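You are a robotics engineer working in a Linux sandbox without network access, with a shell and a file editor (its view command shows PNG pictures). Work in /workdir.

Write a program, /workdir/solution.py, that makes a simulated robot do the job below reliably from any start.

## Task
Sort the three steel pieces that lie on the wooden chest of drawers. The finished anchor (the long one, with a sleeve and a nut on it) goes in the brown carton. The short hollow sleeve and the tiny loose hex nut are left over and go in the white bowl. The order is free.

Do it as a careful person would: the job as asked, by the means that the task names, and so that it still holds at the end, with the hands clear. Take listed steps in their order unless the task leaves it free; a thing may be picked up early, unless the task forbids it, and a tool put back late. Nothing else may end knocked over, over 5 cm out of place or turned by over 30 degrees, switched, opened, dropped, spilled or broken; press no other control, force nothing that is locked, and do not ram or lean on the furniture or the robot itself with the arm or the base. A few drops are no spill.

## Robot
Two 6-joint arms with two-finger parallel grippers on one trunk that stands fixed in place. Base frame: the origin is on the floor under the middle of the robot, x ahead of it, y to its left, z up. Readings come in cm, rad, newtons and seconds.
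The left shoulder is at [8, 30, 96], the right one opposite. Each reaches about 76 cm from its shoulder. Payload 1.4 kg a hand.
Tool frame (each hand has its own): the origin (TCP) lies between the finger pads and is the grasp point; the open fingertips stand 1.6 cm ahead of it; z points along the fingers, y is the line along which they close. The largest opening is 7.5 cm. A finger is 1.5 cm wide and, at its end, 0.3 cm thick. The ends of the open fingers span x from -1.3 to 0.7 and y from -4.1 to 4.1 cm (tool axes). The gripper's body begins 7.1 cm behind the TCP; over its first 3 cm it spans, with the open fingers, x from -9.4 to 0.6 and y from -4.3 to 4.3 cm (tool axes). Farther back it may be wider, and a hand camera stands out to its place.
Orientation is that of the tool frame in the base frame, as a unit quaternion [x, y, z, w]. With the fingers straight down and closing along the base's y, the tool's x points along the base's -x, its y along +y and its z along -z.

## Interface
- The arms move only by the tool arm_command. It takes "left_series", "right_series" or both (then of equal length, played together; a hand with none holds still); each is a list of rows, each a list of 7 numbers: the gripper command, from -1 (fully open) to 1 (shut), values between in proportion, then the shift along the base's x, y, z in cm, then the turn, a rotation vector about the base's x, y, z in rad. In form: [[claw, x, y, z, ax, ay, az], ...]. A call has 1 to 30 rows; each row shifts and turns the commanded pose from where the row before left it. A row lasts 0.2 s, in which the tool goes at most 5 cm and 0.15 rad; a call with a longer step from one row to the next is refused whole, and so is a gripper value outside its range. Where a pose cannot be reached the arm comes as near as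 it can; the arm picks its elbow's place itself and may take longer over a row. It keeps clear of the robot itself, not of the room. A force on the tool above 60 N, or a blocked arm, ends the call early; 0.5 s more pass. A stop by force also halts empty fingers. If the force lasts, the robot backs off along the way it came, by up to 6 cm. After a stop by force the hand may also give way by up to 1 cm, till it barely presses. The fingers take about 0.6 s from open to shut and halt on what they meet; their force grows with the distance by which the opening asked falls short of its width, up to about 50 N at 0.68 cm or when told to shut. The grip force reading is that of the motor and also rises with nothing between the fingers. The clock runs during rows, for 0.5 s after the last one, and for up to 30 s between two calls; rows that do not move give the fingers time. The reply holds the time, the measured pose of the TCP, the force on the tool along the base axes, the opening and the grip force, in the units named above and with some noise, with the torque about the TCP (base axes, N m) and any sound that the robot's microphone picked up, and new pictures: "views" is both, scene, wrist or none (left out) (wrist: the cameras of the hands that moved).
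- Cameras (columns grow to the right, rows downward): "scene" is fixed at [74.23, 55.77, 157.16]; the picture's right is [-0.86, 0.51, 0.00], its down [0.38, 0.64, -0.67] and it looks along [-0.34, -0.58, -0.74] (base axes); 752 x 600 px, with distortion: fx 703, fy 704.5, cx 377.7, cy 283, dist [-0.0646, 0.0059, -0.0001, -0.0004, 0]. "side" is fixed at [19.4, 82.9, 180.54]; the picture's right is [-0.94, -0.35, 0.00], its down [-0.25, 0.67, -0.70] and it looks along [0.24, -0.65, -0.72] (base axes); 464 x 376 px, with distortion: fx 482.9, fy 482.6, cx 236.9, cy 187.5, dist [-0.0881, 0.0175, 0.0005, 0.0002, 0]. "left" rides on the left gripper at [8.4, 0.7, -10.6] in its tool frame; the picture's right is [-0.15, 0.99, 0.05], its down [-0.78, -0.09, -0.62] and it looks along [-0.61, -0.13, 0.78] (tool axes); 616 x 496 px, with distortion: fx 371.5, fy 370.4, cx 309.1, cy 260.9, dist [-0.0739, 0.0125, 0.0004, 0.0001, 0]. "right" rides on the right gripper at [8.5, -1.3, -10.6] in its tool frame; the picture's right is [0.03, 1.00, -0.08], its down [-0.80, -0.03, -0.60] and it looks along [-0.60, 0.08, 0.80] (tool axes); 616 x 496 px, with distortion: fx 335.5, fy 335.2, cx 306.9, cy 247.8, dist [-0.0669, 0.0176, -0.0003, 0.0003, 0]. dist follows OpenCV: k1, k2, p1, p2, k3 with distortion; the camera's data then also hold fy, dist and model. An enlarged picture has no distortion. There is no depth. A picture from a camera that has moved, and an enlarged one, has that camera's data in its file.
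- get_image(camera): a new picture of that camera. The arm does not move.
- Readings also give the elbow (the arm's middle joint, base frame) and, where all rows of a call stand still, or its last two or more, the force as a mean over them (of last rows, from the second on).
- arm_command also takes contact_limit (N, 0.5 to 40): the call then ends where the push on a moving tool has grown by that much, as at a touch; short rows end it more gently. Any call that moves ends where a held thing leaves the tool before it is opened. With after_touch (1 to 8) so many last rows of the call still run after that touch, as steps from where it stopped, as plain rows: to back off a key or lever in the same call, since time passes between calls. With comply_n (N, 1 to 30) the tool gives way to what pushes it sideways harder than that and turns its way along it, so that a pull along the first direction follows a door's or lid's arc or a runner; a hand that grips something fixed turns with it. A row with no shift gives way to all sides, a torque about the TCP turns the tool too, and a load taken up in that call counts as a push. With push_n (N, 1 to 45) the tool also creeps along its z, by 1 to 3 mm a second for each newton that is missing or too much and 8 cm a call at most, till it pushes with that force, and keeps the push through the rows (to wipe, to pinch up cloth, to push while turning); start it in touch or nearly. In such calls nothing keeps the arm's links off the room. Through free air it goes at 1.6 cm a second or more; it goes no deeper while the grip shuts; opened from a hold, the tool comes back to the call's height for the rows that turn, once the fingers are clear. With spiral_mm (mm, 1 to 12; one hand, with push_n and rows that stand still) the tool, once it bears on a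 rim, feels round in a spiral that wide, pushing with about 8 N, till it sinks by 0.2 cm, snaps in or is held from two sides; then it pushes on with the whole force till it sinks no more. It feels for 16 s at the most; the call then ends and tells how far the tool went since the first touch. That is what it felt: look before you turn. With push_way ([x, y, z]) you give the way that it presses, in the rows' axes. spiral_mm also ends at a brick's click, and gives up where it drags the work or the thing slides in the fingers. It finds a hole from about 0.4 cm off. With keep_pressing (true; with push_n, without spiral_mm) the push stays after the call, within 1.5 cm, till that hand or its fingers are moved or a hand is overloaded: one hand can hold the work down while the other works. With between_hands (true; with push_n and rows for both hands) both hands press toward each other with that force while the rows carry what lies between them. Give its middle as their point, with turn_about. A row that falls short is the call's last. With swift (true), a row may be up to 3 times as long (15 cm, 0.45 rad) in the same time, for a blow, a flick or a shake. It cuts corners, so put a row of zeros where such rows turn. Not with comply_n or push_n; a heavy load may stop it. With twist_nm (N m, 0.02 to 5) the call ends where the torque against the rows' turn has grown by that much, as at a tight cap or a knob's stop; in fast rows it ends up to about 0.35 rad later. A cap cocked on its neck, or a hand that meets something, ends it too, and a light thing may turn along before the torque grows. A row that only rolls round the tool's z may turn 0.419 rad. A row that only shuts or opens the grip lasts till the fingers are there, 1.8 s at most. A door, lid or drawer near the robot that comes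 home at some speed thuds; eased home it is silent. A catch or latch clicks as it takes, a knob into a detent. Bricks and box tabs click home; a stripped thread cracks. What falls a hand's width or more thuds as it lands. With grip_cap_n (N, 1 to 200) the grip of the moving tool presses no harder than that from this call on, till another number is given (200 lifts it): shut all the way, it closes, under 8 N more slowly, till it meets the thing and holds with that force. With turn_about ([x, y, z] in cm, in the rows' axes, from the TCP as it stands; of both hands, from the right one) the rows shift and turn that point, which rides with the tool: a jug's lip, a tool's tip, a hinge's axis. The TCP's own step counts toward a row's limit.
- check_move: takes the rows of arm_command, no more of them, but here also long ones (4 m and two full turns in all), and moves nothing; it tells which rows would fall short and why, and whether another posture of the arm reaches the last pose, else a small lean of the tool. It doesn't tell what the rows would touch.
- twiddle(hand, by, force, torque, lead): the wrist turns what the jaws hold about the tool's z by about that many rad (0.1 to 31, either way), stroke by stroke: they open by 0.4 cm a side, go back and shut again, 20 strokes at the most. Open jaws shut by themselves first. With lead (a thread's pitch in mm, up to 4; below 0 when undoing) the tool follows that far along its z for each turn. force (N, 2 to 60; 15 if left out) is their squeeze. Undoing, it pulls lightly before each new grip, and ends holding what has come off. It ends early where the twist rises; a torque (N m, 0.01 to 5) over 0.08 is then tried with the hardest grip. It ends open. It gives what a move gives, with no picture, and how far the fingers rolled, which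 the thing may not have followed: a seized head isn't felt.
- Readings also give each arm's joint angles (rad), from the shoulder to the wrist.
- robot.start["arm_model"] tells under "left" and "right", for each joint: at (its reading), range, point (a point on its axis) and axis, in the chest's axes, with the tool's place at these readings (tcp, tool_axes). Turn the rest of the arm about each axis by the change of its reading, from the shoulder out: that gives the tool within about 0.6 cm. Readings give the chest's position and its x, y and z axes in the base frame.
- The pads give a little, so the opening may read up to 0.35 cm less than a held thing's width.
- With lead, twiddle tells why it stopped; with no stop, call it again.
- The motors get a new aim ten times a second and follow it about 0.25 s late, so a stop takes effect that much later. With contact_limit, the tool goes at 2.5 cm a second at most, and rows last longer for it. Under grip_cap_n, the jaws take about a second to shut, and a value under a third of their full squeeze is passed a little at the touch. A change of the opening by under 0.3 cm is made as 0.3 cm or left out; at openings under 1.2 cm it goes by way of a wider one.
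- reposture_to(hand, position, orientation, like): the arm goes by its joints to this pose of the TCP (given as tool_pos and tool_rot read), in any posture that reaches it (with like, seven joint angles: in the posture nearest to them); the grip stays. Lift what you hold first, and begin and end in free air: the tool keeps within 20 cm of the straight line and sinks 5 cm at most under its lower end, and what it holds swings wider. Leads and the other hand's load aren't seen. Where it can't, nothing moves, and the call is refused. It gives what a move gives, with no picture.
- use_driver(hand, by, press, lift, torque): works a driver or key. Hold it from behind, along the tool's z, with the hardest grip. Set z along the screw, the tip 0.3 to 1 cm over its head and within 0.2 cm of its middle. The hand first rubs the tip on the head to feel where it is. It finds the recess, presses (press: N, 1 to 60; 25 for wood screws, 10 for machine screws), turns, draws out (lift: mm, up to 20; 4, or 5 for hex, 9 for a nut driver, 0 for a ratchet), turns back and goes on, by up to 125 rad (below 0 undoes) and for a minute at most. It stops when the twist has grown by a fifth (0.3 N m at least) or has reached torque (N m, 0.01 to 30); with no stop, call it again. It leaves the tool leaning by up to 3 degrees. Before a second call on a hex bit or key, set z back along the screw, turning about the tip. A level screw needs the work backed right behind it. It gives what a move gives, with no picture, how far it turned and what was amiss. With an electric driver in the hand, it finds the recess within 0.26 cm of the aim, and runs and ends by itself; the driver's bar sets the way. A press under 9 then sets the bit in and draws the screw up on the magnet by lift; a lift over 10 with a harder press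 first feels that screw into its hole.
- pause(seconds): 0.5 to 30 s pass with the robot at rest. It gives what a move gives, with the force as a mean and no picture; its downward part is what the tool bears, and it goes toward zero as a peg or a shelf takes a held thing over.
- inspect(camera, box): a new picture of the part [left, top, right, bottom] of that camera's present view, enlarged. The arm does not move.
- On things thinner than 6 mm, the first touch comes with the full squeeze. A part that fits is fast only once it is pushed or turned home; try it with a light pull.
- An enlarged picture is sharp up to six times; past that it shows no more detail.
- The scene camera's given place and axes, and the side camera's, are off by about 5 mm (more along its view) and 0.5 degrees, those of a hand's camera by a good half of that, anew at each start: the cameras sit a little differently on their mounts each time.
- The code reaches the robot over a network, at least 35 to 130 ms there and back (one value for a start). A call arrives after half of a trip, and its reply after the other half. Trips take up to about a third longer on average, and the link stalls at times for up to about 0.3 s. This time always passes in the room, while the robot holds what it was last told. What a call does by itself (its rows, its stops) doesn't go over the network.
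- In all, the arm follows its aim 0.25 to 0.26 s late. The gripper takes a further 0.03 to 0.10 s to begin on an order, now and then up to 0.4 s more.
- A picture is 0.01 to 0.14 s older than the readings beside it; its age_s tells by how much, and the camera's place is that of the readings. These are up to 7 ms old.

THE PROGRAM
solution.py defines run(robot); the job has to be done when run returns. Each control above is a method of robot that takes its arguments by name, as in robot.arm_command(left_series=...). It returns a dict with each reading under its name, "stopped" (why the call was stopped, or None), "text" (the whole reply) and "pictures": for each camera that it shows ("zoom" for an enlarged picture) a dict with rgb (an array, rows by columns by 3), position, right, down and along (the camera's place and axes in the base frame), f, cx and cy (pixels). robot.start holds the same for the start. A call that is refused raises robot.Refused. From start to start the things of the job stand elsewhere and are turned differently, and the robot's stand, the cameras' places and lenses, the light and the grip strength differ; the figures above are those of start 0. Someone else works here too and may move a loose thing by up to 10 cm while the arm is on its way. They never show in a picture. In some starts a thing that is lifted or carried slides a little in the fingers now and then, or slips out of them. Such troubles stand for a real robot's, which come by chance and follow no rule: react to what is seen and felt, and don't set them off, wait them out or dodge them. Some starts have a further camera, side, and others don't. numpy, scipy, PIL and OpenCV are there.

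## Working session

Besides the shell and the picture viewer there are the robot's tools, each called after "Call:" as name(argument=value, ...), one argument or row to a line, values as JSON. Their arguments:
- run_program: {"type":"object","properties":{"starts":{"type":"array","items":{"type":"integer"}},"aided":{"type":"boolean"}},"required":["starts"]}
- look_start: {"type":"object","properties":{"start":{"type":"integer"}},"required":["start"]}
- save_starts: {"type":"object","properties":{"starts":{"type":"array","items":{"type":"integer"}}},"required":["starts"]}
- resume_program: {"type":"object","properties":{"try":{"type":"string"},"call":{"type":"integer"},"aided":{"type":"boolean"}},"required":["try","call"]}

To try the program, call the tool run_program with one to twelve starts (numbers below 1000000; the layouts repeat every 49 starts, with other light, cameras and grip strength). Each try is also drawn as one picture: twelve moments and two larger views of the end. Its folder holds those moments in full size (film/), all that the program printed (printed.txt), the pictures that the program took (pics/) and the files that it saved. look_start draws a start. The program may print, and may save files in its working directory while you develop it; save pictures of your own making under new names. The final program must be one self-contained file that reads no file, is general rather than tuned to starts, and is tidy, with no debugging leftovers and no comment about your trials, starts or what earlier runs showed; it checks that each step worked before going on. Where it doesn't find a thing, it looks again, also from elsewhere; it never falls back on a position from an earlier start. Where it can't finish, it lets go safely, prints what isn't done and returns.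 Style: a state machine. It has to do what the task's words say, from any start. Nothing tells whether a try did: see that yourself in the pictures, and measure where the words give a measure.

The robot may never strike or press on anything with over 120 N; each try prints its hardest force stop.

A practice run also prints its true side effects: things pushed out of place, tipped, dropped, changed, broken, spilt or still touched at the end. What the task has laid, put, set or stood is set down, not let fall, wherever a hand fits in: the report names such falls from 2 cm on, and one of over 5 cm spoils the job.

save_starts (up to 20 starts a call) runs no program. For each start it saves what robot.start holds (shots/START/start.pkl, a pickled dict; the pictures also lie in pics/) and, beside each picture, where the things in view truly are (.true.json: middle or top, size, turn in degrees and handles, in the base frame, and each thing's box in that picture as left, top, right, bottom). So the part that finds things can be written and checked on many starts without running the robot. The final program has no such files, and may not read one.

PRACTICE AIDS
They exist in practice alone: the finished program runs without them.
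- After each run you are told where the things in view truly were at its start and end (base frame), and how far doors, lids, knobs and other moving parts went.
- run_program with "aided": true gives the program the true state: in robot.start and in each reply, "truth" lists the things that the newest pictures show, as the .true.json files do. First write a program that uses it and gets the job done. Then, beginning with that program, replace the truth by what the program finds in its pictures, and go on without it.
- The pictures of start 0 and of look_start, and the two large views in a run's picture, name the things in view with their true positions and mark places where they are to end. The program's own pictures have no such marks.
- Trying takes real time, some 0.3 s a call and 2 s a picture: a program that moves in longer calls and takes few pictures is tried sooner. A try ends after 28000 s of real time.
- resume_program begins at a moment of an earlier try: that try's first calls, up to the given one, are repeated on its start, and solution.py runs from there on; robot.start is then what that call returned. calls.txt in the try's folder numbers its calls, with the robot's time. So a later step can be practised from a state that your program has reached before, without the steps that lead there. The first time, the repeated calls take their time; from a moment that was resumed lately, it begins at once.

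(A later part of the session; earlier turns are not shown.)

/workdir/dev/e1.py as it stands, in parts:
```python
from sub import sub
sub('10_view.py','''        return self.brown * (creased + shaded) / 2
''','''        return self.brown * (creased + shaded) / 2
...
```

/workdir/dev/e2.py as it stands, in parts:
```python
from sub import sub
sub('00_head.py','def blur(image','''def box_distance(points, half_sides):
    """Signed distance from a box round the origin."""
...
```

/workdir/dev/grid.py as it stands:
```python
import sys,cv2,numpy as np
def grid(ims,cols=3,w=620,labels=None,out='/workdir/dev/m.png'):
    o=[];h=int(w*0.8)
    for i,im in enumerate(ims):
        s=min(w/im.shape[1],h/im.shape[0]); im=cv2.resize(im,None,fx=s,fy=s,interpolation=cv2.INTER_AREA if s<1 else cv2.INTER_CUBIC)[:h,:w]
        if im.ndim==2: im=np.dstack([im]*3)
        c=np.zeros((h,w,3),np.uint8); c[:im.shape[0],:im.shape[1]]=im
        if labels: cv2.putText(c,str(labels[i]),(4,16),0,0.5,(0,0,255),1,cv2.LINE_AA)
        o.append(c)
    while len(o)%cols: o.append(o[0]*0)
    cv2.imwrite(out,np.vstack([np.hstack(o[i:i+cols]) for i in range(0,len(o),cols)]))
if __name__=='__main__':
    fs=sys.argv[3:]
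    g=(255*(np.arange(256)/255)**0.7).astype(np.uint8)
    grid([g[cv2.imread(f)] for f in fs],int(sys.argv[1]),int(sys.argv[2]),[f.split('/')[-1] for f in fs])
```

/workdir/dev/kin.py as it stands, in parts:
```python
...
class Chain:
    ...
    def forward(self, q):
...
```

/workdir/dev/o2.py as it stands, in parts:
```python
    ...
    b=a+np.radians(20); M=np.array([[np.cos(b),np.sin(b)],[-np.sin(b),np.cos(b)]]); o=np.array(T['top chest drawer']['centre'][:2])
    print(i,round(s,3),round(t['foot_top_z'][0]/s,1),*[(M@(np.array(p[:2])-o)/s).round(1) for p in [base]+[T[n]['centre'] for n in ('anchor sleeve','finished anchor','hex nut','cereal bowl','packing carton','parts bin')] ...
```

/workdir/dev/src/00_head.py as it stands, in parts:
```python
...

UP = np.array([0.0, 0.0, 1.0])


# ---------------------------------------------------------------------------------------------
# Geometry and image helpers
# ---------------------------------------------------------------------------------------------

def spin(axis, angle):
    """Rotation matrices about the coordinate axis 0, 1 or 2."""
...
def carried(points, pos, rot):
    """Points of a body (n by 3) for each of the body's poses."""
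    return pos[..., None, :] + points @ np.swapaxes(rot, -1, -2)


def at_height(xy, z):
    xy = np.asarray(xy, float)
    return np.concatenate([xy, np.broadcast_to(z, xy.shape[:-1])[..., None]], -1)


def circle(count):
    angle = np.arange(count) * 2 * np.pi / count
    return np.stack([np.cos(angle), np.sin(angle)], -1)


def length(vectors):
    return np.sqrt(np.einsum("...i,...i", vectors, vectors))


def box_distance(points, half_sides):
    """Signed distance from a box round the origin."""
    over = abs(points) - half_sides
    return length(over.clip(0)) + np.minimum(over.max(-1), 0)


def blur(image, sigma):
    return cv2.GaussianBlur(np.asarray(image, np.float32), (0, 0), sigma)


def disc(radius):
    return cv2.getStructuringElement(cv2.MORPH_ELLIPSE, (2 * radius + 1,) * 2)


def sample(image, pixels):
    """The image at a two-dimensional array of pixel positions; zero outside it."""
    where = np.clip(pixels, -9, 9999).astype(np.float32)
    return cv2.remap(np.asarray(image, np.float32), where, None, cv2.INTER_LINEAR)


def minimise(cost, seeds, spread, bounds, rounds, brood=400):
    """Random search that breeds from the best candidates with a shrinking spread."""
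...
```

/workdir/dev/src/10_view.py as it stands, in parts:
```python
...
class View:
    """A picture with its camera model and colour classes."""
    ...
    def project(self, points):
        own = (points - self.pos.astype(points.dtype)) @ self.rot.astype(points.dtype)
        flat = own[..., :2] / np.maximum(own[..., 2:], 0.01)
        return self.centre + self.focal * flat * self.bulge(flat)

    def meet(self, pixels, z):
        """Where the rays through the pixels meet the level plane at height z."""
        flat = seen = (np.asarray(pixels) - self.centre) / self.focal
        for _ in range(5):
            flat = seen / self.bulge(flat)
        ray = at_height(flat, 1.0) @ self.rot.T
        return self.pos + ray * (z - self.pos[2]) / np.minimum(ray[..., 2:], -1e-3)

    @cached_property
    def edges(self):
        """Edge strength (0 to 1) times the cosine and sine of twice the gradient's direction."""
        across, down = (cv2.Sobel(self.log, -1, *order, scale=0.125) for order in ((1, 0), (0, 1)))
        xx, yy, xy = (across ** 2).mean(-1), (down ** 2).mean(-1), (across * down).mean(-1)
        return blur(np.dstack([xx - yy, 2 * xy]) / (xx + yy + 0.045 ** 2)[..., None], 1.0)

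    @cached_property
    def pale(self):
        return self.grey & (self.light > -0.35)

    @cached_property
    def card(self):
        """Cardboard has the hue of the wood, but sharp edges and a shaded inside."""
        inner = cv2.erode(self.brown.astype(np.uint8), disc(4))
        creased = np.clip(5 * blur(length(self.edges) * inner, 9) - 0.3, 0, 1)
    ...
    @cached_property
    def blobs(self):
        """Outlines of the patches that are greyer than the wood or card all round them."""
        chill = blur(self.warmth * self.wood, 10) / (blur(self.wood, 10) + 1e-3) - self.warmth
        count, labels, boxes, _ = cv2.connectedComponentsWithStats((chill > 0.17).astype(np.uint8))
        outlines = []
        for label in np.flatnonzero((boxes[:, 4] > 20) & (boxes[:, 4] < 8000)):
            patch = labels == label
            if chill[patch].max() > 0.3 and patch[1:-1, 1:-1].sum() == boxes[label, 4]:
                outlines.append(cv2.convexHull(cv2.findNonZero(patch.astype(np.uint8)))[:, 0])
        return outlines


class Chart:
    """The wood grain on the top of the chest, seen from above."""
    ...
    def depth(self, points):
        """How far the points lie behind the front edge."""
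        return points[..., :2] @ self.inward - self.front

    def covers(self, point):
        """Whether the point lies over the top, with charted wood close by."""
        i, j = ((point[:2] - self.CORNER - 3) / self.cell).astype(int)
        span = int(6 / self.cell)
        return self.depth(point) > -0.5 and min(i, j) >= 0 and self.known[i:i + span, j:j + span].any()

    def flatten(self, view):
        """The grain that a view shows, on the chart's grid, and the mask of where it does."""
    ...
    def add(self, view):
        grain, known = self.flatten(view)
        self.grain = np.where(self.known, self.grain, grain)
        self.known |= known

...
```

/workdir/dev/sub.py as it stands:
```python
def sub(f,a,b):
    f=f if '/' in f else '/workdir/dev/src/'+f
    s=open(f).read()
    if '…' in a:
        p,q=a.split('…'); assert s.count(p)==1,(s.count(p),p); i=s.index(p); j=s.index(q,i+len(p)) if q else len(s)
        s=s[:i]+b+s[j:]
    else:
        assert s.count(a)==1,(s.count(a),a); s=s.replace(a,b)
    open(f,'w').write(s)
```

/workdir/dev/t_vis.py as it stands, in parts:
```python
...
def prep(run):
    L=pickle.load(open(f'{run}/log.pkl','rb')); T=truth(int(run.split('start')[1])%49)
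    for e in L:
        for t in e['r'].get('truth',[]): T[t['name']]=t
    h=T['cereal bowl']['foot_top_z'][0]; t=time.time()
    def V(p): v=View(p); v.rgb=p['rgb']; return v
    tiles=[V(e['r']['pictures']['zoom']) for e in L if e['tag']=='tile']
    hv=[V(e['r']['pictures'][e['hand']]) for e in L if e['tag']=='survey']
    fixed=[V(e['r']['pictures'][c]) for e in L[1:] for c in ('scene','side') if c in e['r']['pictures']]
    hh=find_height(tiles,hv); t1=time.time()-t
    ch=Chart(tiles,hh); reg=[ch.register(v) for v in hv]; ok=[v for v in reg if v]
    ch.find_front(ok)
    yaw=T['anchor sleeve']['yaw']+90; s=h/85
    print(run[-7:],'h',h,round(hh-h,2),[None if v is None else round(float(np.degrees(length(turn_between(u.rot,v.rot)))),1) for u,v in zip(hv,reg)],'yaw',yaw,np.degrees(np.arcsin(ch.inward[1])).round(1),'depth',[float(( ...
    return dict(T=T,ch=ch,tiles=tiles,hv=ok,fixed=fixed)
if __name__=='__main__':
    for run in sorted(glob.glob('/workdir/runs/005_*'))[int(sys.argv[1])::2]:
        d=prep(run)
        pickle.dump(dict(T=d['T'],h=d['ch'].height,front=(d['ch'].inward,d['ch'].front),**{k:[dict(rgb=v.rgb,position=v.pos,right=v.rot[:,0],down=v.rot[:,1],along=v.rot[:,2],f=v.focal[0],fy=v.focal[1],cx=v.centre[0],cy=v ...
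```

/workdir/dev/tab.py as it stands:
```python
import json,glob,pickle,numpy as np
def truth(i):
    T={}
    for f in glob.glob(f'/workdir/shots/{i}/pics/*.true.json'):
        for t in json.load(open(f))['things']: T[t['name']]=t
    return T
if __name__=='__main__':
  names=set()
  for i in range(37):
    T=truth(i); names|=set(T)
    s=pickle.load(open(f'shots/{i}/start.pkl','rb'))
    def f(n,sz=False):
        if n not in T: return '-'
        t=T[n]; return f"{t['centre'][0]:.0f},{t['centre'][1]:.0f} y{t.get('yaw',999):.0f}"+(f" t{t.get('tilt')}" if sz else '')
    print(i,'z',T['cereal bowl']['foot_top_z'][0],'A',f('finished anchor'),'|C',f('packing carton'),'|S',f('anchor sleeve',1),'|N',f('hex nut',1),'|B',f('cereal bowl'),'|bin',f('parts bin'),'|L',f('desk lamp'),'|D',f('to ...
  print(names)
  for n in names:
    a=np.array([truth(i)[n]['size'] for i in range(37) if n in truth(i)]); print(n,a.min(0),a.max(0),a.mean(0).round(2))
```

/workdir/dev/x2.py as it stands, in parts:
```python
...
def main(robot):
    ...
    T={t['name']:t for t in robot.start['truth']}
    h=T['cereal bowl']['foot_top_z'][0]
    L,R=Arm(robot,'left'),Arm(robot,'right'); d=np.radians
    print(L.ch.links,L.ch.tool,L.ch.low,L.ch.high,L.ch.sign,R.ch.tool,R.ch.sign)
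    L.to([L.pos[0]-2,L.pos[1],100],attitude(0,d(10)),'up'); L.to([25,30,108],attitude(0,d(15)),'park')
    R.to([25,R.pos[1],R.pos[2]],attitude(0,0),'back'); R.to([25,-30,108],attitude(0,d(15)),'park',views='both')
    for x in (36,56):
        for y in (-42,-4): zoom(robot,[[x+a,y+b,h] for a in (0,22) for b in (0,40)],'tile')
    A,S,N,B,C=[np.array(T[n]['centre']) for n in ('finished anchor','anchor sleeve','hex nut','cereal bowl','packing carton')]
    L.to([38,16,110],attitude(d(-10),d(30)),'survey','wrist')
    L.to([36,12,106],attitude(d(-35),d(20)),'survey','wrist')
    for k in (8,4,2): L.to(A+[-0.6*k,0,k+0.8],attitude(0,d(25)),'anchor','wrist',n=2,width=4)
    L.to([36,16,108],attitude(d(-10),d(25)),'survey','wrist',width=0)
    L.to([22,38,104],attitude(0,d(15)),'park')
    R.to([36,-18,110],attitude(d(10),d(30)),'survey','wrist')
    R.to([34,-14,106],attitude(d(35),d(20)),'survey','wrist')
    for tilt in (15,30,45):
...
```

```bash
cd /workdir/dev; cat > e3.py <<'E'
from sub import sub
sub('00_head.py','UP = np.array([0.0, 0.0, 1.0])\n','''UP = np.array([0.0, 0.0, 1.0])
USUAL_HEIGHT = 86.0  # the sizes of things are given for a chest of this height and scale with it


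class Trouble(Exception):
    """A step did not work out."""
''')
sub('10_view.py','    def covers(self…    def flatten(self','''    def covers(self, points, span=3.0):
        """Whether the points lie over the top, with charted wood within the span."""
        near = cv2.blur(self.known[::4, ::4].astype(np.float32), (int(span / self.cell / 2),) * 2)
        cells = (np.reshape(points, (1, -1, 3))[..., 1::-1] - self.CORNER[::-1]) / (4 * self.cell)
        return (self.depth(points) > -0.5) & (sample(near, cells)[0] > 0.1)

''')
sub('10_view.py','    def blobs(self):','    def outlines(self):')
sub('10_view.py','        count, labels, boxes, _ =','        _, labels, boxes, _ =')
E
python e3.py
cat > src/20_things.py <<'E'
# ---------------------------------------------------------------------------------------------
# The containers and obstacles
# ---------------------------------------------------------------------------------------------

class Solid:
    """A thing on the top that is found by fitting its edges and colour in several views.

    Its state is x, y, yaw, scale and a stretch of its length and of its height. The model consists
    of `lines` (point, direction, and the side from which it shows) and of `skin` points. The hand
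    tries to keep MARGIN away from it.
    """

    YAWS = (0.0,) * 3
    STRETCH = 0.0
    MARGIN = 1.0

    def __init__(self, name, colour, size):
        self.name, self.colour, self.nominal = name, colour, np.array(size)
        self.state, self.floor = None, None
        self.lines, self.skin = (np.array(part, np.float32) for part in self.model())

    @property
    def pos(self):
        return at_height(self.state[:2], self.floor)

    @property
    def size(self):
        """Half the length, half the width, and the height."""
        return self.sizes(self.state)

    def sizes(self, states):
        stretch = np.stack([states[..., 4], 0 * states[..., 4], states[..., 5]], -1)
        return self.nominal * self.floor / USUAL_HEIGHT * states[..., 3:4] * (1 + stretch)

    def local(self, points):
        return (points - self.pos) @ spin(2, self.state[2])

    def scores(self, states, views):
        """How well each state fits, summed over the views."""
        shape = (spin(2, states[:, 2]) * self.sizes(states)[:, None]).astype(np.float32)
        pos = at_height(states[:, :2], self.floor).astype(np.float32)
        points, skin = carried(self.lines[:, 0], pos, shape), carried(self.skin, pos, shape)
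        ahead = carried(self.lines[:, 0] + 0.05 * self.lines[:, 1], pos, shape)
        facing = carried(self.lines[:, 2], 0 * pos, shape)
        total = np.zeros(len(states))
        for view in views:
            pixels = view.project(points)
            u, v = np.moveaxis(view.project(ahead) - pixels, -1, 0)
            cos, sin = np.moveaxis(sample(view.edges, pixels), -1, 0)
            along = (cos * (v * v - u * u) - sin * 2 * u * v) / (u * u + v * v + 1e-9)
            shown = np.einsum("...i,...i", facing, view.pos.astype(np.float32) - points) > 0
            colour = sample(getattr(view, self.colour), view.project(skin)).mean(1)
            total += ((along * shown).sum(1) / shown.sum(1).clip(1) + 0.1) * np.sqrt(colour)
        return total

    def likely_spots(self, views, spots):
        core = spots[:, None] + (self.skin[::3] * self.nominal * [0.5, 0.5, 1]).astype(np.float32)
        votes = sum(sample(getattr(v, self.colour), v.project(core)).mean(1) for v in views)
        return spots[np.argsort(-votes)[:4000 // len(self.YAWS)], :2]

    def fit(self, views, seeds, spread):
        limit = np.array([np.inf, np.inf, np.inf, 0.12, self.STRETCH, self.STRETCH])
        middle = np.array([0, 0, 0, 1, 0, 0])
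        state, cost = minimise(lambda states: -self.scores(states, views), np.array(seeds),
                               np.array(spread), (middle - limit, middle + limit), 8, 300)
        return state, -cost

    def find(self, views, spots):
        """Looks for the thing round the given spots on the top."""
        self.floor = float(spots[0, 2])
        seeds = [[*spot, yaw, (0.94, 1.0, 1.06)[(i + j) % 3], 0, 0]
                 for i, spot in enumerate(self.likely_spots(views, spots))
                 for j, yaw in enumerate(self.YAWS)]
        state, score = self.fit(views, seeds, [0.8, 0.8, 0.1, 0.06, 0.06, 0.06])
        state, score = self.fit(views, [state], [0.3, 0.3, 0.04, 0.03, 0.04, 0.04])
        if score > 0.7:
            self.state = state
        return score

    def follow(self, views, spots):
        """Takes up a new place where the thing fits clearly better; tells whether it has."""
        near = spots[length(spots - self.pos) < 14]
        seeds = [[*spot, self.state[2] + yaw, *self.state[3:]]
                 for spot in self.likely_spots(views, near) for yaw in set(self.YAWS)]
        state, score = self.fit(views, seeds + [self.state], [0.6, 0.6, 0.08, 0, 0, 0])
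        moved = score > max(0.5, 1.25 * self.scores(self.state[None], views)[0] + 0.1)
        if moved:
            self.state = state
        return moved


class Box(Solid):
    """An open box."""

    YAWS = np.arange(15) * np.pi / 15
    WALL = 0.5

    def model(self):
        lines, skin = [], []
        for out in at_height(circle(4), 0):
            along = np.cross(UP, out)
            inner = 1 - self.WALL / abs(out @ self.nominal)
            for part in np.linspace(-0.75, 0.75, 5):
                foot = out + part * along
                lines += [(foot, along, out), (foot + UP, along, UP),
                          (inner * out + part * along + UP, along, UP)]
                skin += [0.85 * foot + z * UP for z in (0.3, 0.9)]
            lines += [(out + end * along + z * UP, UP, out)
                      for end in (-0.92, 0.92) for z in (0.3, 0.7)]
        return lines, skin

    def inside(self, points):
        """How far the points lie within the walls, seen from above."""
        return -box_distance(self.local(points)[..., :2], self.size[:2] - self.WALL)

    def bottom(self, points):
        """Height of the inner surface below the points."""
        return np.full(points.shape[:-1], self.floor + 0.3)

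    def distance(self, points):
        section = np.stack([self.inside(points) + self.WALL / 2, points[..., 2] - self.floor], -1)
        return box_distance(section, [self.WALL / 2, self.size[2]])


class Bin(Box):
    """A box of no fixed proportions, which the hand keeps out of altogether."""

    STRETCH = 0.15
    MARGIN = 2.0

    def distance(self, points):
        return box_distance(self.local(points), self.size + UP)


class Bowl(Solid):
    """Part of a sphere's shell, with a flat bottom."""

    MARGIN = 1.2
    CENTRE = 1.09  # height of the sphere's centre over that of the rim

    def model(self):
        rim = at_height(circle(40), 0)
        return ([(out + UP, np.cross(UP, out), UP) for out in rim],
                [0.94 * np.sin(angle) * out + self.CENTRE * (1 - np.cos(angle)) * UP
                 for angle in (0.6, 0.9, 1.2, 1.45) for out in rim[::4]])

    def inside(self, points):
        return self.size[0] - length(points[..., :2] - self.state[:2])

    def bottom(self, points):
        out = (1 - self.inside(points) / self.size[0]).clip(0.42, 1)
        return self.floor + self.CENTRE * self.size[2] * (1 - np.sqrt(1 - out ** 2))

    def distance(self, points):
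        radius, centre = self.size[0], self.floor + self.CENTRE * self.size[2]
        out, down = radius - self.inside(points), centre - points[..., 2]
        angle = np.arctan2(out, down).clip(0.85, 1.46)
        return np.hypot(out - radius * np.sin(angle), down - radius * np.cos(angle)) - 0.2


class Lamp(Solid):
    """The desk lamp, found by its round foot. Its shade hangs out toward the front edge."""

    MARGIN = 3.0
    SHADE = (((-20.7, 7.5, 35.0), 7.8), ((-16.0, 5.8, 40.0), 6.0))  # spheres, in the chest's axes

    def model(self):
        rim = at_height(circle(32), 0)
        return ([(out, np.cross(UP, out), out) for out in rim]
                + [(out + UP, np.cross(UP, out), -out) for out in rim],
                [r * out + UP for r in (0.5, 0.9) for out in rim[::2]])

    def inside(self, points):
        return self.size[0] - length(points[..., :2] - self.state[:2])

    def distance(self, points):
        own, scale = self.local(points), self.floor / USUAL_HEIGHT
        foot = np.maximum(-self.inside(points), own[..., 2] - self.size[2])
        shade = [scale * (length(own / scale - centre) - radius) for centre, radius in self.SHADE]
        return np.min([foot] + shade, 0)


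E
cat > src/25_pieces.py <<'E'
# ---------------------------------------------------------------------------------------------
# The steel pieces, and the room as a whole
# ---------------------------------------------------------------------------------------------

Blob = namedtuple("Blob", "view outline weight")
Form = namedtuple("Form", "name half_length radius upright likelihood")
FORMS = (Form("anchor", 3.03, 0.64, False, 1.0),
         Form("sleeve", 2.08, 0.57, False, 1.0), Form("sleeve", 2.08, 0.57, True, 0.6),
         Form("nut", 0.3, 0.68, True, 1.0), Form("nut", 0.3, 0.68, False, 0.7))


class Piece:
    """A steel piece on the top, as a cylinder. Its state is x, y, yaw and scale."""

    DIRECTIONS = circle(16).T
    MARGIN = 0.8

    def __init__(self, form, floor, blob):
        self.form, self.floor, self.blobs, self.support = form, floor, [], 0.0
        rims = np.concatenate([at_height(form.radius * circle(16), end * form.half_length)
                               for end in (-1, 1)])
        self.rims = rims if form.upright else rims[:, ::-1]
        self.rest = self.rims[:, 2].max()
        shadow = blob.view.meet(blob.outline, floor + self.rest)[:, :2]
        middle, sides, angle = cv2.minAreaRect(shadow.astype(np.float32))
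        yaw = np.radians(angle + 90 * (sides[0] < sides[1]))
        self.state = np.array([*middle, yaw, floor / USUAL_HEIGHT])

    @property
    def centre(self):
        return at_height(self.state[:2], self.floor + self.rest * self.state[3])

    @property
    def axis(self):
        return UP if self.form.upright else spin(2, self.state[2])[:, 0]

    @property
    def size(self):
        """Half the length, and the radius."""
        return self.state[3] * np.array([self.form.half_length, self.form.radius])

    def distance(self, points):
        along = (points - self.centre) @ self.axis
        across = length(points - self.centre - along[..., None] * self.axis)
        return box_distance(np.stack([along, across], -1), self.size)

    def misfit(self, state, blob):
        """How far the outline overshoots the blob in each direction, in standard errors."""
        pos = at_height(state[:2], self.floor + self.rest * state[3])
        outline = blob.view.project(carried(self.rims * state[3], pos, spin(2, state[2])))
        over = (outline @ self.DIRECTIONS).max(0) - (blob.outline @ self.DIRECTIONS).max(0) + 0.3
        return over / (1 + 0.07 * blob.view.focal[0] / length(pos - blob.view.pos))

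    def mismatch(self, blob):
        return np.mean(self.misfit(self.state, blob) ** 2)

    def fit(self, blobs_by_view):
        """Fits the piece to the best blob of each view that has one like it."""
        nearest = (min(blobs, key=self.mismatch) for blobs in blobs_by_view if blobs)
        self.blobs = [blob for blob in nearest if self.mismatch(blob) < 20]

        def misfits(state):
            odd_size = 30 * (state[3] - self.floor / USUAL_HEIGHT)
            return np.hstack([odd_size] + [b.weight * self.misfit(state, b) for b in self.blobs])

        self.state = least_squares(misfits, self.state, ftol=1e-3).x
        belief = self.form.likelihood / (1 + (misfits(self.state)[0] / 4) ** 4)
        self.support = belief * sum(b.weight / (1 + self.mismatch(b)) for b in self.blobs)

    def excludes(self, other):
        return (self.distance(other.centre) < 0.4
                or any(mine is theirs for mine in self.blobs for theirs in other.blobs))


class Room:
    """What is known of the top of the chest and of the things on it."""

    def __init__(self, chart):
        self.chart, self.pieces = chart, {}
        self.carton = Box("carton", "card", [5.78, 4.34, 5.3])
        self.bowl = Bowl("bowl", "pale", [7.42, 7.42, 6.85])
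        self.bin = Bin("bin", "yellow", [11.8, 7.4, 12.5])
        self.lamp = Lamp("lamp", "pale", [8.5, 8.5, 1.6])

    @property
    def solids(self):
        return [s for s in (self.bowl, self.bin, self.carton, self.lamp) if s.state is not None]

    def free_spots(self, solid):
        """Where on the top the solid could stand."""
        spots = self.chart.points[::8, ::8].reshape(-1, 3)
        spots = spots[self.chart.covers(spots, 12.0) & (self.chart.depth(spots) > 2)]
        for other in self.solids:
            if other is not solid:
                spots = spots[other.inside(spots) < -2]
        return spots

    def find_solids(self, views):
        for solid in (self.bowl, self.bin, self.carton, self.lamp):
            if solid.state is None:
                solid.find(views, self.free_spots(solid))
        if self.lamp.state is not None:
            self.lamp.state[2] = np.arcsin(self.chart.inward[1])

    def follow_solids(self, views):
        """Tells whether any of the loose ones has been moved."""
        loose = [solid for solid in self.solids if solid is not self.lamp]
        return any([solid.follow(views, self.free_spots(solid)) for solid in loose])

    def blobs(self, view):
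        """The steel-coloured patches on the top; those that may be partly hidden weigh less."""
        found = []
        for outline in view.outlines:
            rim = view.meet(outline, self.chart.height + 0.5)
            if self.chart.covers(rim.mean(0)):
                rays = (view.pos - rim) / length(view.pos - rim)[:, None]
                sight_lines = rim + np.arange(1, 30, 0.5)[:, None, None] * rays
                hidden = any(solid.distance(sight_lines).min() < 0.3 for solid in self.solids)
                found.append(Blob(view, outline, 0.3 if hidden else 1.0))
        return found

    def sight_pieces(self, views):
        """The pieces that the views show at the level of the top, by name."""
        blobs_by_view = [self.blobs(view) for view in views]
        guesses = [Piece(form, self.chart.height, blob)
                   for blobs in blobs_by_view for blob in blobs for form in FORMS]
        for guess in guesses:
            guess.fit(blobs_by_view)
        accepted = []
        for guess in sorted(guesses, key=lambda guess: -guess.support):
            if guess.support > 0.3 and not any(other.excludes(guess) for other in accepted):
                accepted.append(guess)
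        return {piece.form.name: piece for piece in reversed(accepted)}

    def crowding(self, points, radii, extra=0.0):
        """For sets of spheres: 0 if they keep all margins, 1 for each thing that they touch."""
        bulk = (radii > 0.9) & (self.chart.depth(points) > -radii - 2)
        over_top = np.where(bulk, points[..., 2] - self.chart.height, np.inf)
        gaps = [(thing.distance(points), thing.MARGIN)
                for thing in self.solids + list(self.pieces.values())] + [(over_top, 1.5)]
        return sum((1 - (gap - radii).min(-1) / (margin + extra)).clip(0) ** 2
                   for gap, margin in gaps)


E
cat > t_fit.py <<'E'
from t_vis import *
NAMES=dict(anchor='finished anchor',sleeve='anchor sleeve',nut='hex nut',carton='packing carton',bowl='cereal bowl',bin='parts bin')
def load(run):
    d=pickle.load(open(run+'/prep.pkl','rb'))
    for k in ('tiles','hv','fixed'):
        o=[]
        for p in d[k]: v=View(p); v.rgb=p['rgb']; o.append(v)
        d[k]=o
    d['ch']=Chart([],d['h']); d['ch'].inward,d['ch'].front=d['front']
    for v in d['tiles']+d['hv']: d['ch'].add(v)
    return d
def draw(v,things):
    im=v.rgb[:,:,::-1].copy()
    for t in things:
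        P=carried(t.lines[:,0],t.pos,spin(2,t.state[2])*t.size)
        for u in v.project(P): cv2.circle(im,tuple(np.clip(u,-99,9999).round().astype(int).tolist()),1,(0,0,255),-1)
        for c,r in getattr(t,'SHADE',()):
            s=t.floor/86; c=t.pos+spin(2,t.state[2])@c*s; z=(c-v.pos)@v.rot[:,2]
            if z>10: cv2.circle(im,tuple(np.clip(v.project(c),-999,9999).astype(int).tolist()),int(r*s*v.focal[0]/z),(0,255,0),1)
    return im
def lampfoot(T):
    S=T['anchor sleeve']; s=S['foot_top_z'][0]/85; return np.array(S['centre'])+s*spin(2,np.radians(S['yaw']+90))@[27.8,-14.3,0],s
def report(room,T,off):
    o=[]
    for t in room.solids:
        if t.name=='lamp': c,s=lampfoot(T); sz=np.array([16.8*s,16.8*s,1.6]); yaw=0
        else: x=T[NAMES[t.name]]; c=x['centre']; sz=np.array(x['size']); yaw=x['yaw']
        if t.name=='bin': sz=sz[[1,0,2]]; yaw+=90
        o+=['|',t.name[:2],(t.state[:2]-c[:2]-off).round(1)]+([round((np.degrees(t.state[2])-yaw+90)%180-90),(t.size*[2,2,1]-sz).round(1)] if isinstance(t,Box) else [round(t.size[0]*2-sz[0],1)])
    return o
if __name__=='__main__':
  for run in sorted(glob.glob('/workdir/runs/005_*'))[int(sys.argv[1])::2]:
    d=load(run); T=d['T']; views=d['fixed'][:1]+d['hv']; t0=time.time()
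    room=Room(d['ch']); room.find_solids(views); t1=time.time(); P=room.sight_pieces([views[0],views[2],views[4]]); t2=time.time(); m=room.follow_solids([views[0],views[2],views[4]])
    off=np.mean([(p.centre-T[NAMES[n]]['centre'])[:2] for n,p in P.items()],0)
    print(run[-7:],*report(room,T,off),[round(float(s.scores(s.state[None],views)[0]),1) for s in room.solids],m,f'{t1-t0:.1f} {t2-t1:.1f} {time.time()-t2:.1f}')
    print('      ',*[f"{n}{'^'*p.form.upright} {p.support:.2f} {(p.centre-T[NAMES[n]]['centre'])[:2].round(1)} s{p.state[3]*86/p.floor:.2f} |" for n,p in P.items()])
    grid([draw(v,room.solids) for v in d['fixed']+d['hv']],3,616,out=run+'/fit.png')
E
(python t_fit.py 0 > o0.txt 2>&1 & python t_fit.py 1 > o1.txt 2>&1; wait; cat o0.txt o1.txt)
```

```text
_start1 | bo [-0.1 -0.2] -0.3 | bi [2.2 0.6] -1 [-3.   0.4  0.1] | ca [0.3 0.1] 0 [0.3 0.2 0.1] | la [-7.6 34.6] 1.0 [2.4, 2.0, 1.8, 1.1] False 1.6 0.1 0.4
       sleeve 0.94 [0.3 0.6] s0.99 | nut^ 1.78 [0.4 0.7] s0.99 | anchor 1.89 [0.6 1.1] s0.96 |
start18 | bo [-0.2 -0.1] -0.6 | bi [-0.1  0.5] -1 [ 0.2  0.3 -0.1] | ca [0.1 0.2] 1 [-0. -0. -0.] | la [12.2 17. ] -2.2 [1.6, 1.5, 2.0, 1.0] False 1.7 0.2 0.5
       anchor 1.90 [0.6 1.2] s0.95 | sleeve 2.60 [0.8 1. ] s0.98 | nut^ 2.66 [0.7 1. ] s0.99 |
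start23 | bo [-0.2  0.2] 0.0 | bi [ 2.4 -0.6] -1 [-5.  -0.1 -0.6] | ca [-0.2 -0.4] -2 [-0.5 -0.4 -0.2] | la [-0.4  0.4] -1.1 [2.7, 1.5, 2.5, 1.8] False 1.7 0.2 0.4
       anchor 1.71 [0.2 0.2] s0.90 | sleeve 2.50 [0.1 1.1] s0.94 | nut^ 2.51 [0.2 1. ] s0.96 |
start30 | bo [ 0.  -0.3] -0.3 | bi [ 0.4 -0.6] -1 [-0.7 -0.2 -0.2] | ca [ 0.2 -0.6] -3 [-0.4 -0.3 -0.2] | la [-0.4 -0.8] -0.1 [2.9, 1.9, 1.0, 1.6] False 1.7 0.2 0.5
       anchor 1.31 [ 0.4 -0.9] s0.93 | sleeve 1.66 [ 0.1 -0.7] s0.97 | nut^ 2.52 [ 0.2 -0.8] s0.98 |
start36 | bo [-0.3 -0.2] -0.8 | bi [ 0.1 -0.4] -1 [-0.8 -0.  -0.1] | ca [-0.  -0.5] -1 [-0.3 -0.3 -0.1] | la [-0.7  0. ] -0.4 [2.2, 1.5, 1.3, 1.6] False 1.6 0.2 0.4
       anchor 1.60 [-0.8 -0.9] s0.93 | sleeve 2.34 [-1.2 -0.7] s0.96 | nut^ 2.65 [-1.1 -0.7] s0.98 |
_start5 | bo [ 0.2 -0.1] 0.4 | bi [ 0.5 -0.3] -1 [-0.5 -0.2 -0.1] | ca [ 0.1 -0.4] 0 [-0.2 -0.2 -0.1] | la [-0.2 -0.7] -1.2 [2.6, 2.3, 1.5, 1.9] False 1.8 0.2 0.5
       sleeve 1.72 [-1.6  0.4] s0.97 | nut^ 1.84 [-1.4  0.4] s0.99 | anchor 2.19 [-1.1  0.3] s0.94 |
start17 | bo [ 0.3 -0.1] 0.3 | bi [0.6 1.5] -1 [0.1 0.6 0.3] | ca [0.6 0.7] -1 [0.2 0.1 0.1] | la [ 0.8 -1.2] 0.3 [2.8, 1.7, 2.1, 1.9] False 1.6 0.2 0.4
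       anchor 1.69 [ 0.4 -1.8] s1.00 | sleeve 1.74 [ 0.3 -3.4] s1.02 | nut^ 2.60 [ 0.3 -3. ] s1.02 |
start19 | bo [-0.5  0.1] -0.7 | bi [-0.3 -1.4] 0 [-1.1 -1.7 -0.2] | ca [-0.4 -0.3] -1 [-0.4 -0.2 -0.2] | la [-0.1  0.4] -0.4 [3.3, 2.1, 2.0, 1.7] False 1.7 0.2 0.5
       anchor 1.76 [0.9 0.7] s0.94 | sleeve 2.55 [1.1 1.2] s0.96 | nut^ 2.63 [1.2 1.2] s0.99 |
start25 | bo [-0.2 -0.1] -0.0 | bi [-1.4 -0.4] -4 [-4.4 -0.5 -0.2] | ca [-0.1 -0.3] 0 [-0.4 -0.3 -0.2] | la [-0.6  0.1] -1.1 [1.8, 1.0, 1.8, 1.2] False 1.7 0.2 0.6
       anchor 1.50 [-0.7  0.9] s0.92 | sleeve 1.58 [-0.9  1.6] s0.95 | nut^ 1.65 [-0.8  1.4] s0.98 |
start31 | bo [-0.1  0.4] -0.5 | bi [-0.2 -0. ] 2 [-0.9 -0.1  0.2] | ca [-0.1  0.1] 0 [-0.1 -0.  -0.1] | la [-0.2  0.3] -0.4 [1.7, 1.4, 2.1, 1.0] False 1.6 0.2 0.4
       anchor 0.84 [-0.3  0.2] s0.96 | sleeve 2.54 [-0.2  0.2] s0.97 | nut^ 2.63 [-0.3  0.2] s0.99 |
start49 | bo [ 0.  -0.2] -0.1 | bi [0.7 0.1] 1 [-0.1  0.1 -0.3] | ca [-0.1 -0.3] 1 [-0.3 -0.3 -0.2] | la [ 0.4 -0.5] -0.6 [2.6, 1.4, 2.4, 1.5] False 1.6 0.2 0.5
       anchor 1.55 [ 0.8 -0. ] s0.95 | sleeve 2.58 [ 0.7 -0.1] s0.96 | nut^ 2.62 [ 0.6 -0. ] s0.98 |
_start7 | bo [0.1 0.2] 0.2 | bi [-0.2 -0.5] -2 [-1.2 -0.7 -0.4] | ca [-0.2 -0.6] -1 [-0.2 -0.2 -0.1] | la [-1.  -0.3] -0.1 [1.4, 1.9, 1.5, 0.8] False 1.7 0.2 0.4
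       anchor 2.12 [-1.3 -1. ] s0.94 | sleeve 2.55 [-1.4 -0.6] s0.96 | nut^ 2.61 [-1.3 -0.7] s0.98 |
```

View /workdir/runs/005_start18/fit.png

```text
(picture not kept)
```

```bash
cd /workdir/dev; cat > t_lamp.py <<'E'
from t_fit import *
for run in sorted(glob.glob('/workdir/runs/005_*'))[int(sys.argv[1])::2]:
    d=load(run); T=d['T']; views=d['fixed'][:1]+d['hv']
    room=Room(d['ch']); room.find_solids(views); L=room.lamp; c,s=lampfoot(T)
    st,sc=L.fit(views,[[c[0]+a,c[1]+b,0,1,0,0] for a in range(-2,3) for b in range(-4,3)],[.5,.5,0,.02,0,0])
    sp=L.likely_spots(views,room.free_spots(L))
    print(run[-7:],c[:2],st[:4],round(sc,2),np.array([L.scores(st[None],[v])[0] for v in views]),'rank',length(sp-st[:2]).argmin(),length(sp-st[:2]).min().round(1),L.state[:4],np.array([L.scores(L.state[None],[v])[0] for v in views]))
E
(python t_lamp.py 0 > o0.txt 2>&1 & python t_lamp.py 1 > o1.txt 2>&1; wait; cat o0.txt o1.txt)
```

```text
_start1 [ 72.71 -45.06] [ 75.23 -45.6    0.     1.  ] 0.93 [0.   0.   0.49 0.35 0.08] rank 830 0.5 [65.57 -9.69 -0.05  1.06] [0.05 0.3  0.6  0.13 0.03]
start18 [ 82.38 -35.61] [ 83.46 -34.66   0.     0.96] 0.92 [0.61 0.   0.03 0.28 0.  ] rank 532 0.6 [ 95.31 -17.51   0.02   0.88] [0.27 0.11 0.39 0.07 0.12]
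start23 [ 73.45 -29.54] [ 73.11 -28.4    0.     0.92] 1.83 [0.71 0.   0.44 0.47 0.22] rank 194 0.4 [ 73.21 -28.36   0.04   0.91] [0.68 0.   0.46 0.46 0.24]
start30 [ 77.42 -49.4 ] [ 77.32 -50.9    0.     0.98] 1.6 [0.51 0.   0.44 0.42 0.24] rank 43 0.3 [ 77.29 -51.    -0.04   0.99] [0.5  0.   0.46 0.43 0.23]
start36 [ 76.56 -48.4 ] [ 74.8  -49.16   0.     0.97] 1.66 [0.51 0.   0.44 0.43 0.27] rank 62 0.3 [ 74.82 -49.19  -0.08   0.97] [0.49 0.   0.47 0.42 0.25]
_start5 [ 73.7  -42.39] [ 72.12 -42.71   0.     0.92] 1.91 [0.64 0.   0.64 0.48 0.16] rank 340 0.3 [ 72.14 -42.72  -0.06   0.92] [0.63 0.   0.66 0.49 0.17]
start17 [ 71.17 -41.89] [ 72.32 -45.87   0.     1.03] 1.99 [0.51 0.   0.67 0.46 0.35] rank 72 0.3 [ 72.31 -45.85  -0.09   1.03] [0.47 0.   0.62 0.46 0.36]
start19 [ 73.4  -49.46] [ 74.32 -47.95   0.     0.97] 1.71 [0.47 0.   0.48 0.48 0.28] rank 21 0.3 [ 74.37 -47.96  -0.1    0.96] [0.47 0.   0.45 0.5  0.27]
start25 [ 85.94 -36.11] [ 84.52 -34.74   0.     0.92] 1.18 [0.64 0.   0.09 0.44 0.  ] rank 468 0.5 [ 84.52 -34.67  -0.04   0.93] [0.64 0.   0.09 0.46 0.  ]
start31 [ 82.62 -32.8 ] [ 82.35 -31.99   0.     0.97] 1.03 [0.51 0.05 0.06 0.41 0.  ] rank 577 0.3 [ 82.14 -32.31   0.04   0.98] [0.43 0.05 0.09 0.42 0.  ]
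start49 [ 84.42 -24.44] [ 85.41 -25.02   0.     0.96] 1.48 [0.74 0.18 0.24 0.29 0.03] rank 444 0.4 [ 85.51 -24.97   0.11   0.96] [0.73 0.19 0.29 0.26 0.03]
_start7 [ 92.96 -33.17] [ 90.63 -34.09   0.     0.98] 0.8 [0.23 0.   0.06 0.51 0.  ] rank 546 0.4 [ 90.66 -34.3    0.05   0.99] [0.23 0.   0.05 0.53 0.  ]
```

```bash
cd /workdir/dev; python -c "
import cv2,numpy as np
a=[cv2.imread(f'../runs/005_start{s}/fit.png') for s in (23,1)]
o=[np.hstack([x[:492,:616],x[:492,1232:],x[492:,1232:]]) for x in a]
cv2.imwrite('m.png',np.vstack(o))"
```

```text
(no output)
```

View /workdir/dev/m.png

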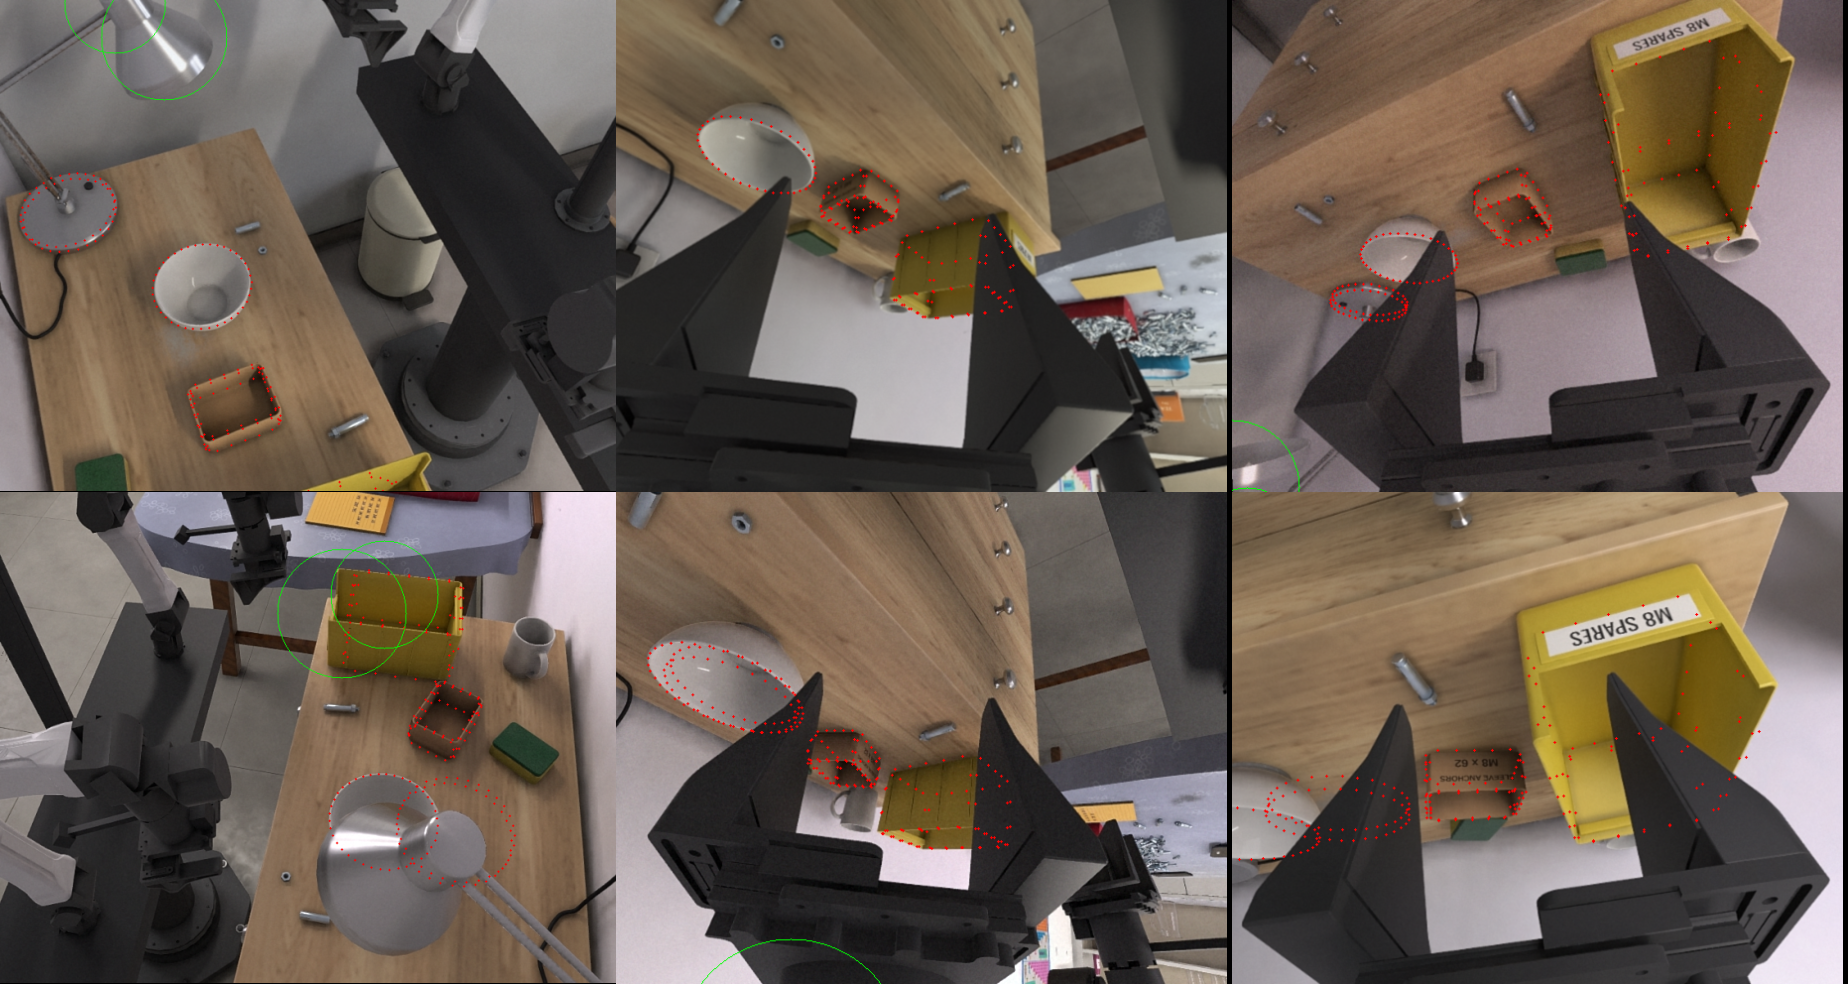

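```bash
cd /workdir/dev; cat > e4.py <<'E'
from sub import sub
sub('00_head.py','def length(vectors)','''def extent(outline):
    """How far a flat outline reaches in each of 16 directions."""
    return (outline @ circle(16).T).max(-2)


def length(vectors)''')
sub('25_pieces.py','    DIRECTIONS = circle(16).T\n','')
sub('25_pieces.py','over = (outline @ self.DIRECTIONS).max(0) - (blob.outline @ self.DIRECTIONS).max(0) + 0.3','over = extent(outline) - extent(blob.outline)')
sub('25_pieces.py','Form("anchor", 3.03, 0.64,','Form("anchor", 3.0, 0.62,')
sub('10_view.py','''    @cached_property
    def outlines''','''    @cached_property
    def yellow_extent(self):
        mask = cv2.erode(self.yellow.astype(np.uint8), disc(2))
        patches, _ = cv2.findContours(mask, cv2.RETR_EXTERNAL, cv2.CHAIN_APPROX_SIMPLE)
        return extent(max(patches, key=cv2.contourArea)[:, 0]) + 1 if patches else -np.inf

    @cached_property
    def outlines''')
sub('20_things.py','''        points, skin = carried(self.lines[:, 0], pos, shape), carried(self.skin, pos, shape)
''','''        points = carried(self.lines[:, 0], pos, shape)
''')
sub('20_things.py','            colour = sample(getattr(view, self.colour)…    def likely_spots','''            edges = (along * shown).sum(1) / shown.sum(1).clip(1)
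            total += (edges + 0.1) * self.likeness(view, pos, shape)
        return total

    def likeness(self, view, pos, shape):
        """How well the colour agrees, from 0 to 1."""
        skin = view.project(carried(self.skin, pos, shape))
        return np.sqrt(sample(getattr(view, self.colour), skin).mean(1))

''')
sub('20_things.py','''    MARGIN = 2.0

''','''    MARGIN = 2.0
    CORNERS = np.array([(x, y, z) for x in (-1, 1) for y in (-1, 1) for z in (0, 1)], np.float32)

    def likeness(self, view, pos, shape):
        """The outline also has to take in all that is yellow."""
        outside = view.yellow_extent - extent(view.project(carried(self.CORNERS, pos, shape)))
        outside *= length(pos - view.pos)[:, None] / view.focal[0]
        return super().likeness(view, pos, shape) * np.exp(-0.6 * outside.clip(0, 3).mean(1))

''')
sub('20_things.py','''    def likely_spots''','''    def may_stand(self, spots, chart):
        return chart.depth(spots) > 2

    def likely_spots''')
sub('20_things.py','''                [r * out + UP for r in (0.5, 0.9) for out in rim[::2]])
''','''                [r * out + UP for r in (0.5, 0.9) for out in rim[::2]])

    def may_stand(self, spots, chart):
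        depth = chart.depth(spots) * USUAL_HEIGHT / chart.height
        return (spots[:, 1] < -18) & (depth > 31) & (depth < 41)
''')
sub('20_things.py','"""The desk lamp, found by its round foot. Its shade hangs out toward the front edge."""','"""The desk lamp, found by its round foot at the back right. Its shade hangs out forward."""')
sub('25_pieces.py','(self.chart.depth(spots) > 2)]','solid.may_stand(spots, self.chart)]')
E
python e4.py; (python t_fit.py 0 > o0.txt 2>&1 & python t_fit.py 1 > o1.txt 2>&1; wait; cat o0.txt o1.txt | grep -v '^   ')
```

```text
_start1 | bo [-0.1 -0.2] -0.3 | bi [0.6 0.6] 0 [-0.   0.5  0.2] | ca [0.3 0.1] 0 [0.3 0.2 0.1] | la [ 1. -1.] -1.8 [2.4, 2.0, 1.8, 1.0] False 1.7 0.1 0.5
start18 | bo [-0.2 -0.1] -0.6 | bi [-0.   0.5] -1 [ 0.2  0.3 -0.1] | ca [0.1 0.2] 1 [-0. -0. -0.] | la [ 0.4 -0.1] -0.7 [1.6, 1.5, 2.0, 0.9] False 1.6 0.2 0.5
start23 | bo [-0.2  0.2] 0.0 | bi [ 0.3 -0.8] 0 [-0.7 -0.2 -0.5] | ca [-0.2 -0.4] -2 [-0.5 -0.4 -0.2] | la [-0.4  0.4] -1.1 [2.7, 1.3, 2.5, 1.8] False 1.6 0.2 0.5
start30 | bo [ 0.  -0.3] -0.3 | bi [ 0.4 -0.6] -1 [-0.5 -0.3 -0.2] | ca [ 0.2 -0.6] -3 [-0.4 -0.3 -0.2] | la [-0.4 -0.8] -0.1 [2.9, 1.8, 1.0, 1.6] False 1.6 0.2 0.5
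start36 | bo [-0.3 -0.2] -0.8 | bi [ 0.1 -0.4] -1 [-0.8 -0.1 -0. ] | ca [-0.  -0.5] -1 [-0.4 -0.3 -0.1] | la [-0.7  0. ] -0.4 [2.2, 1.5, 1.3, 1.6] False 1.6 0.2 0.5
_start5 | bo [ 0.2 -0.1] 0.4 | bi [ 0.5 -0.4] -1 [-0.5 -0.2 -0. ] | ca [ 0.1 -0.4] 0 [-0.2 -0.2 -0.1] | la [-0.2 -0.7] -1.2 [2.6, 2.1, 1.5, 1.9] False 1.6 0.2 0.5
start17 | bo [ 0.3 -0.1] 0.3 | bi [0.6 1.5] -1 [0.3 0.6 0.3] | ca [0.6 0.7] -1 [0.2 0.1 0.1] | la [ 0.8 -1.2] 0.3 [2.8, 1.7, 2.1, 1.9] False 1.7 0.2 0.5
start19 | bo [-0.5  0.1] -0.7 | bi [-0.2 -0.9] 1 [-1.  -0.4 -0.3] | ca [-0.4 -0.3] -1 [-0.4 -0.2 -0.2] | la [-0.1  0.5] -0.4 [3.3, 2.1, 2.0, 1.7] False 1.7 0.3 0.6
start25 | bo [-0.2 -0.1] -0.0 | bi [-0.8 -0.8] -1 [-3.4  0.1 -0.2] | ca [-0.1 -0.3] 0 [-0.4 -0.3 -0.2] | la [-0.6  0.1] -1.1 [1.8, 1.0, 1.8, 1.2] False 1.6 0.2 0.5
start31 | bo [-0.1  0.4] -0.5 | bi [-0.2 -0. ] 2 [-0.8 -0.1  0.2] | ca [-0.1  0.1] 0 [-0.1 -0.  -0.1] | la [-0.2  0.3] -0.4 [1.7, 1.3, 2.1, 1.0] False 1.5 0.2 0.5
start49 | bo [ 0.  -0.2] -0.1 | bi [0.6 0.1] 1 [-0.2  0.1 -0.3] | ca [-0.1 -0.3] 1 [-0.3 -0.3 -0.2] | la [ 0.4 -0.5] -0.6 [2.6, 1.4, 2.4, 1.5] False 1.6 0.3 0.5
_start7 | bo [0.1 0.2] 0.2 | bi [-0.2 -0.5] -2 [-1.  -0.6 -0.4] | ca [-0.2 -0.6] -1 [-0.2 -0.2 -0.1] | la [-0.9 -0.4] -0.1 [1.4, 1.9, 1.5, 0.8] False 1.6 0.2 0.5
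```

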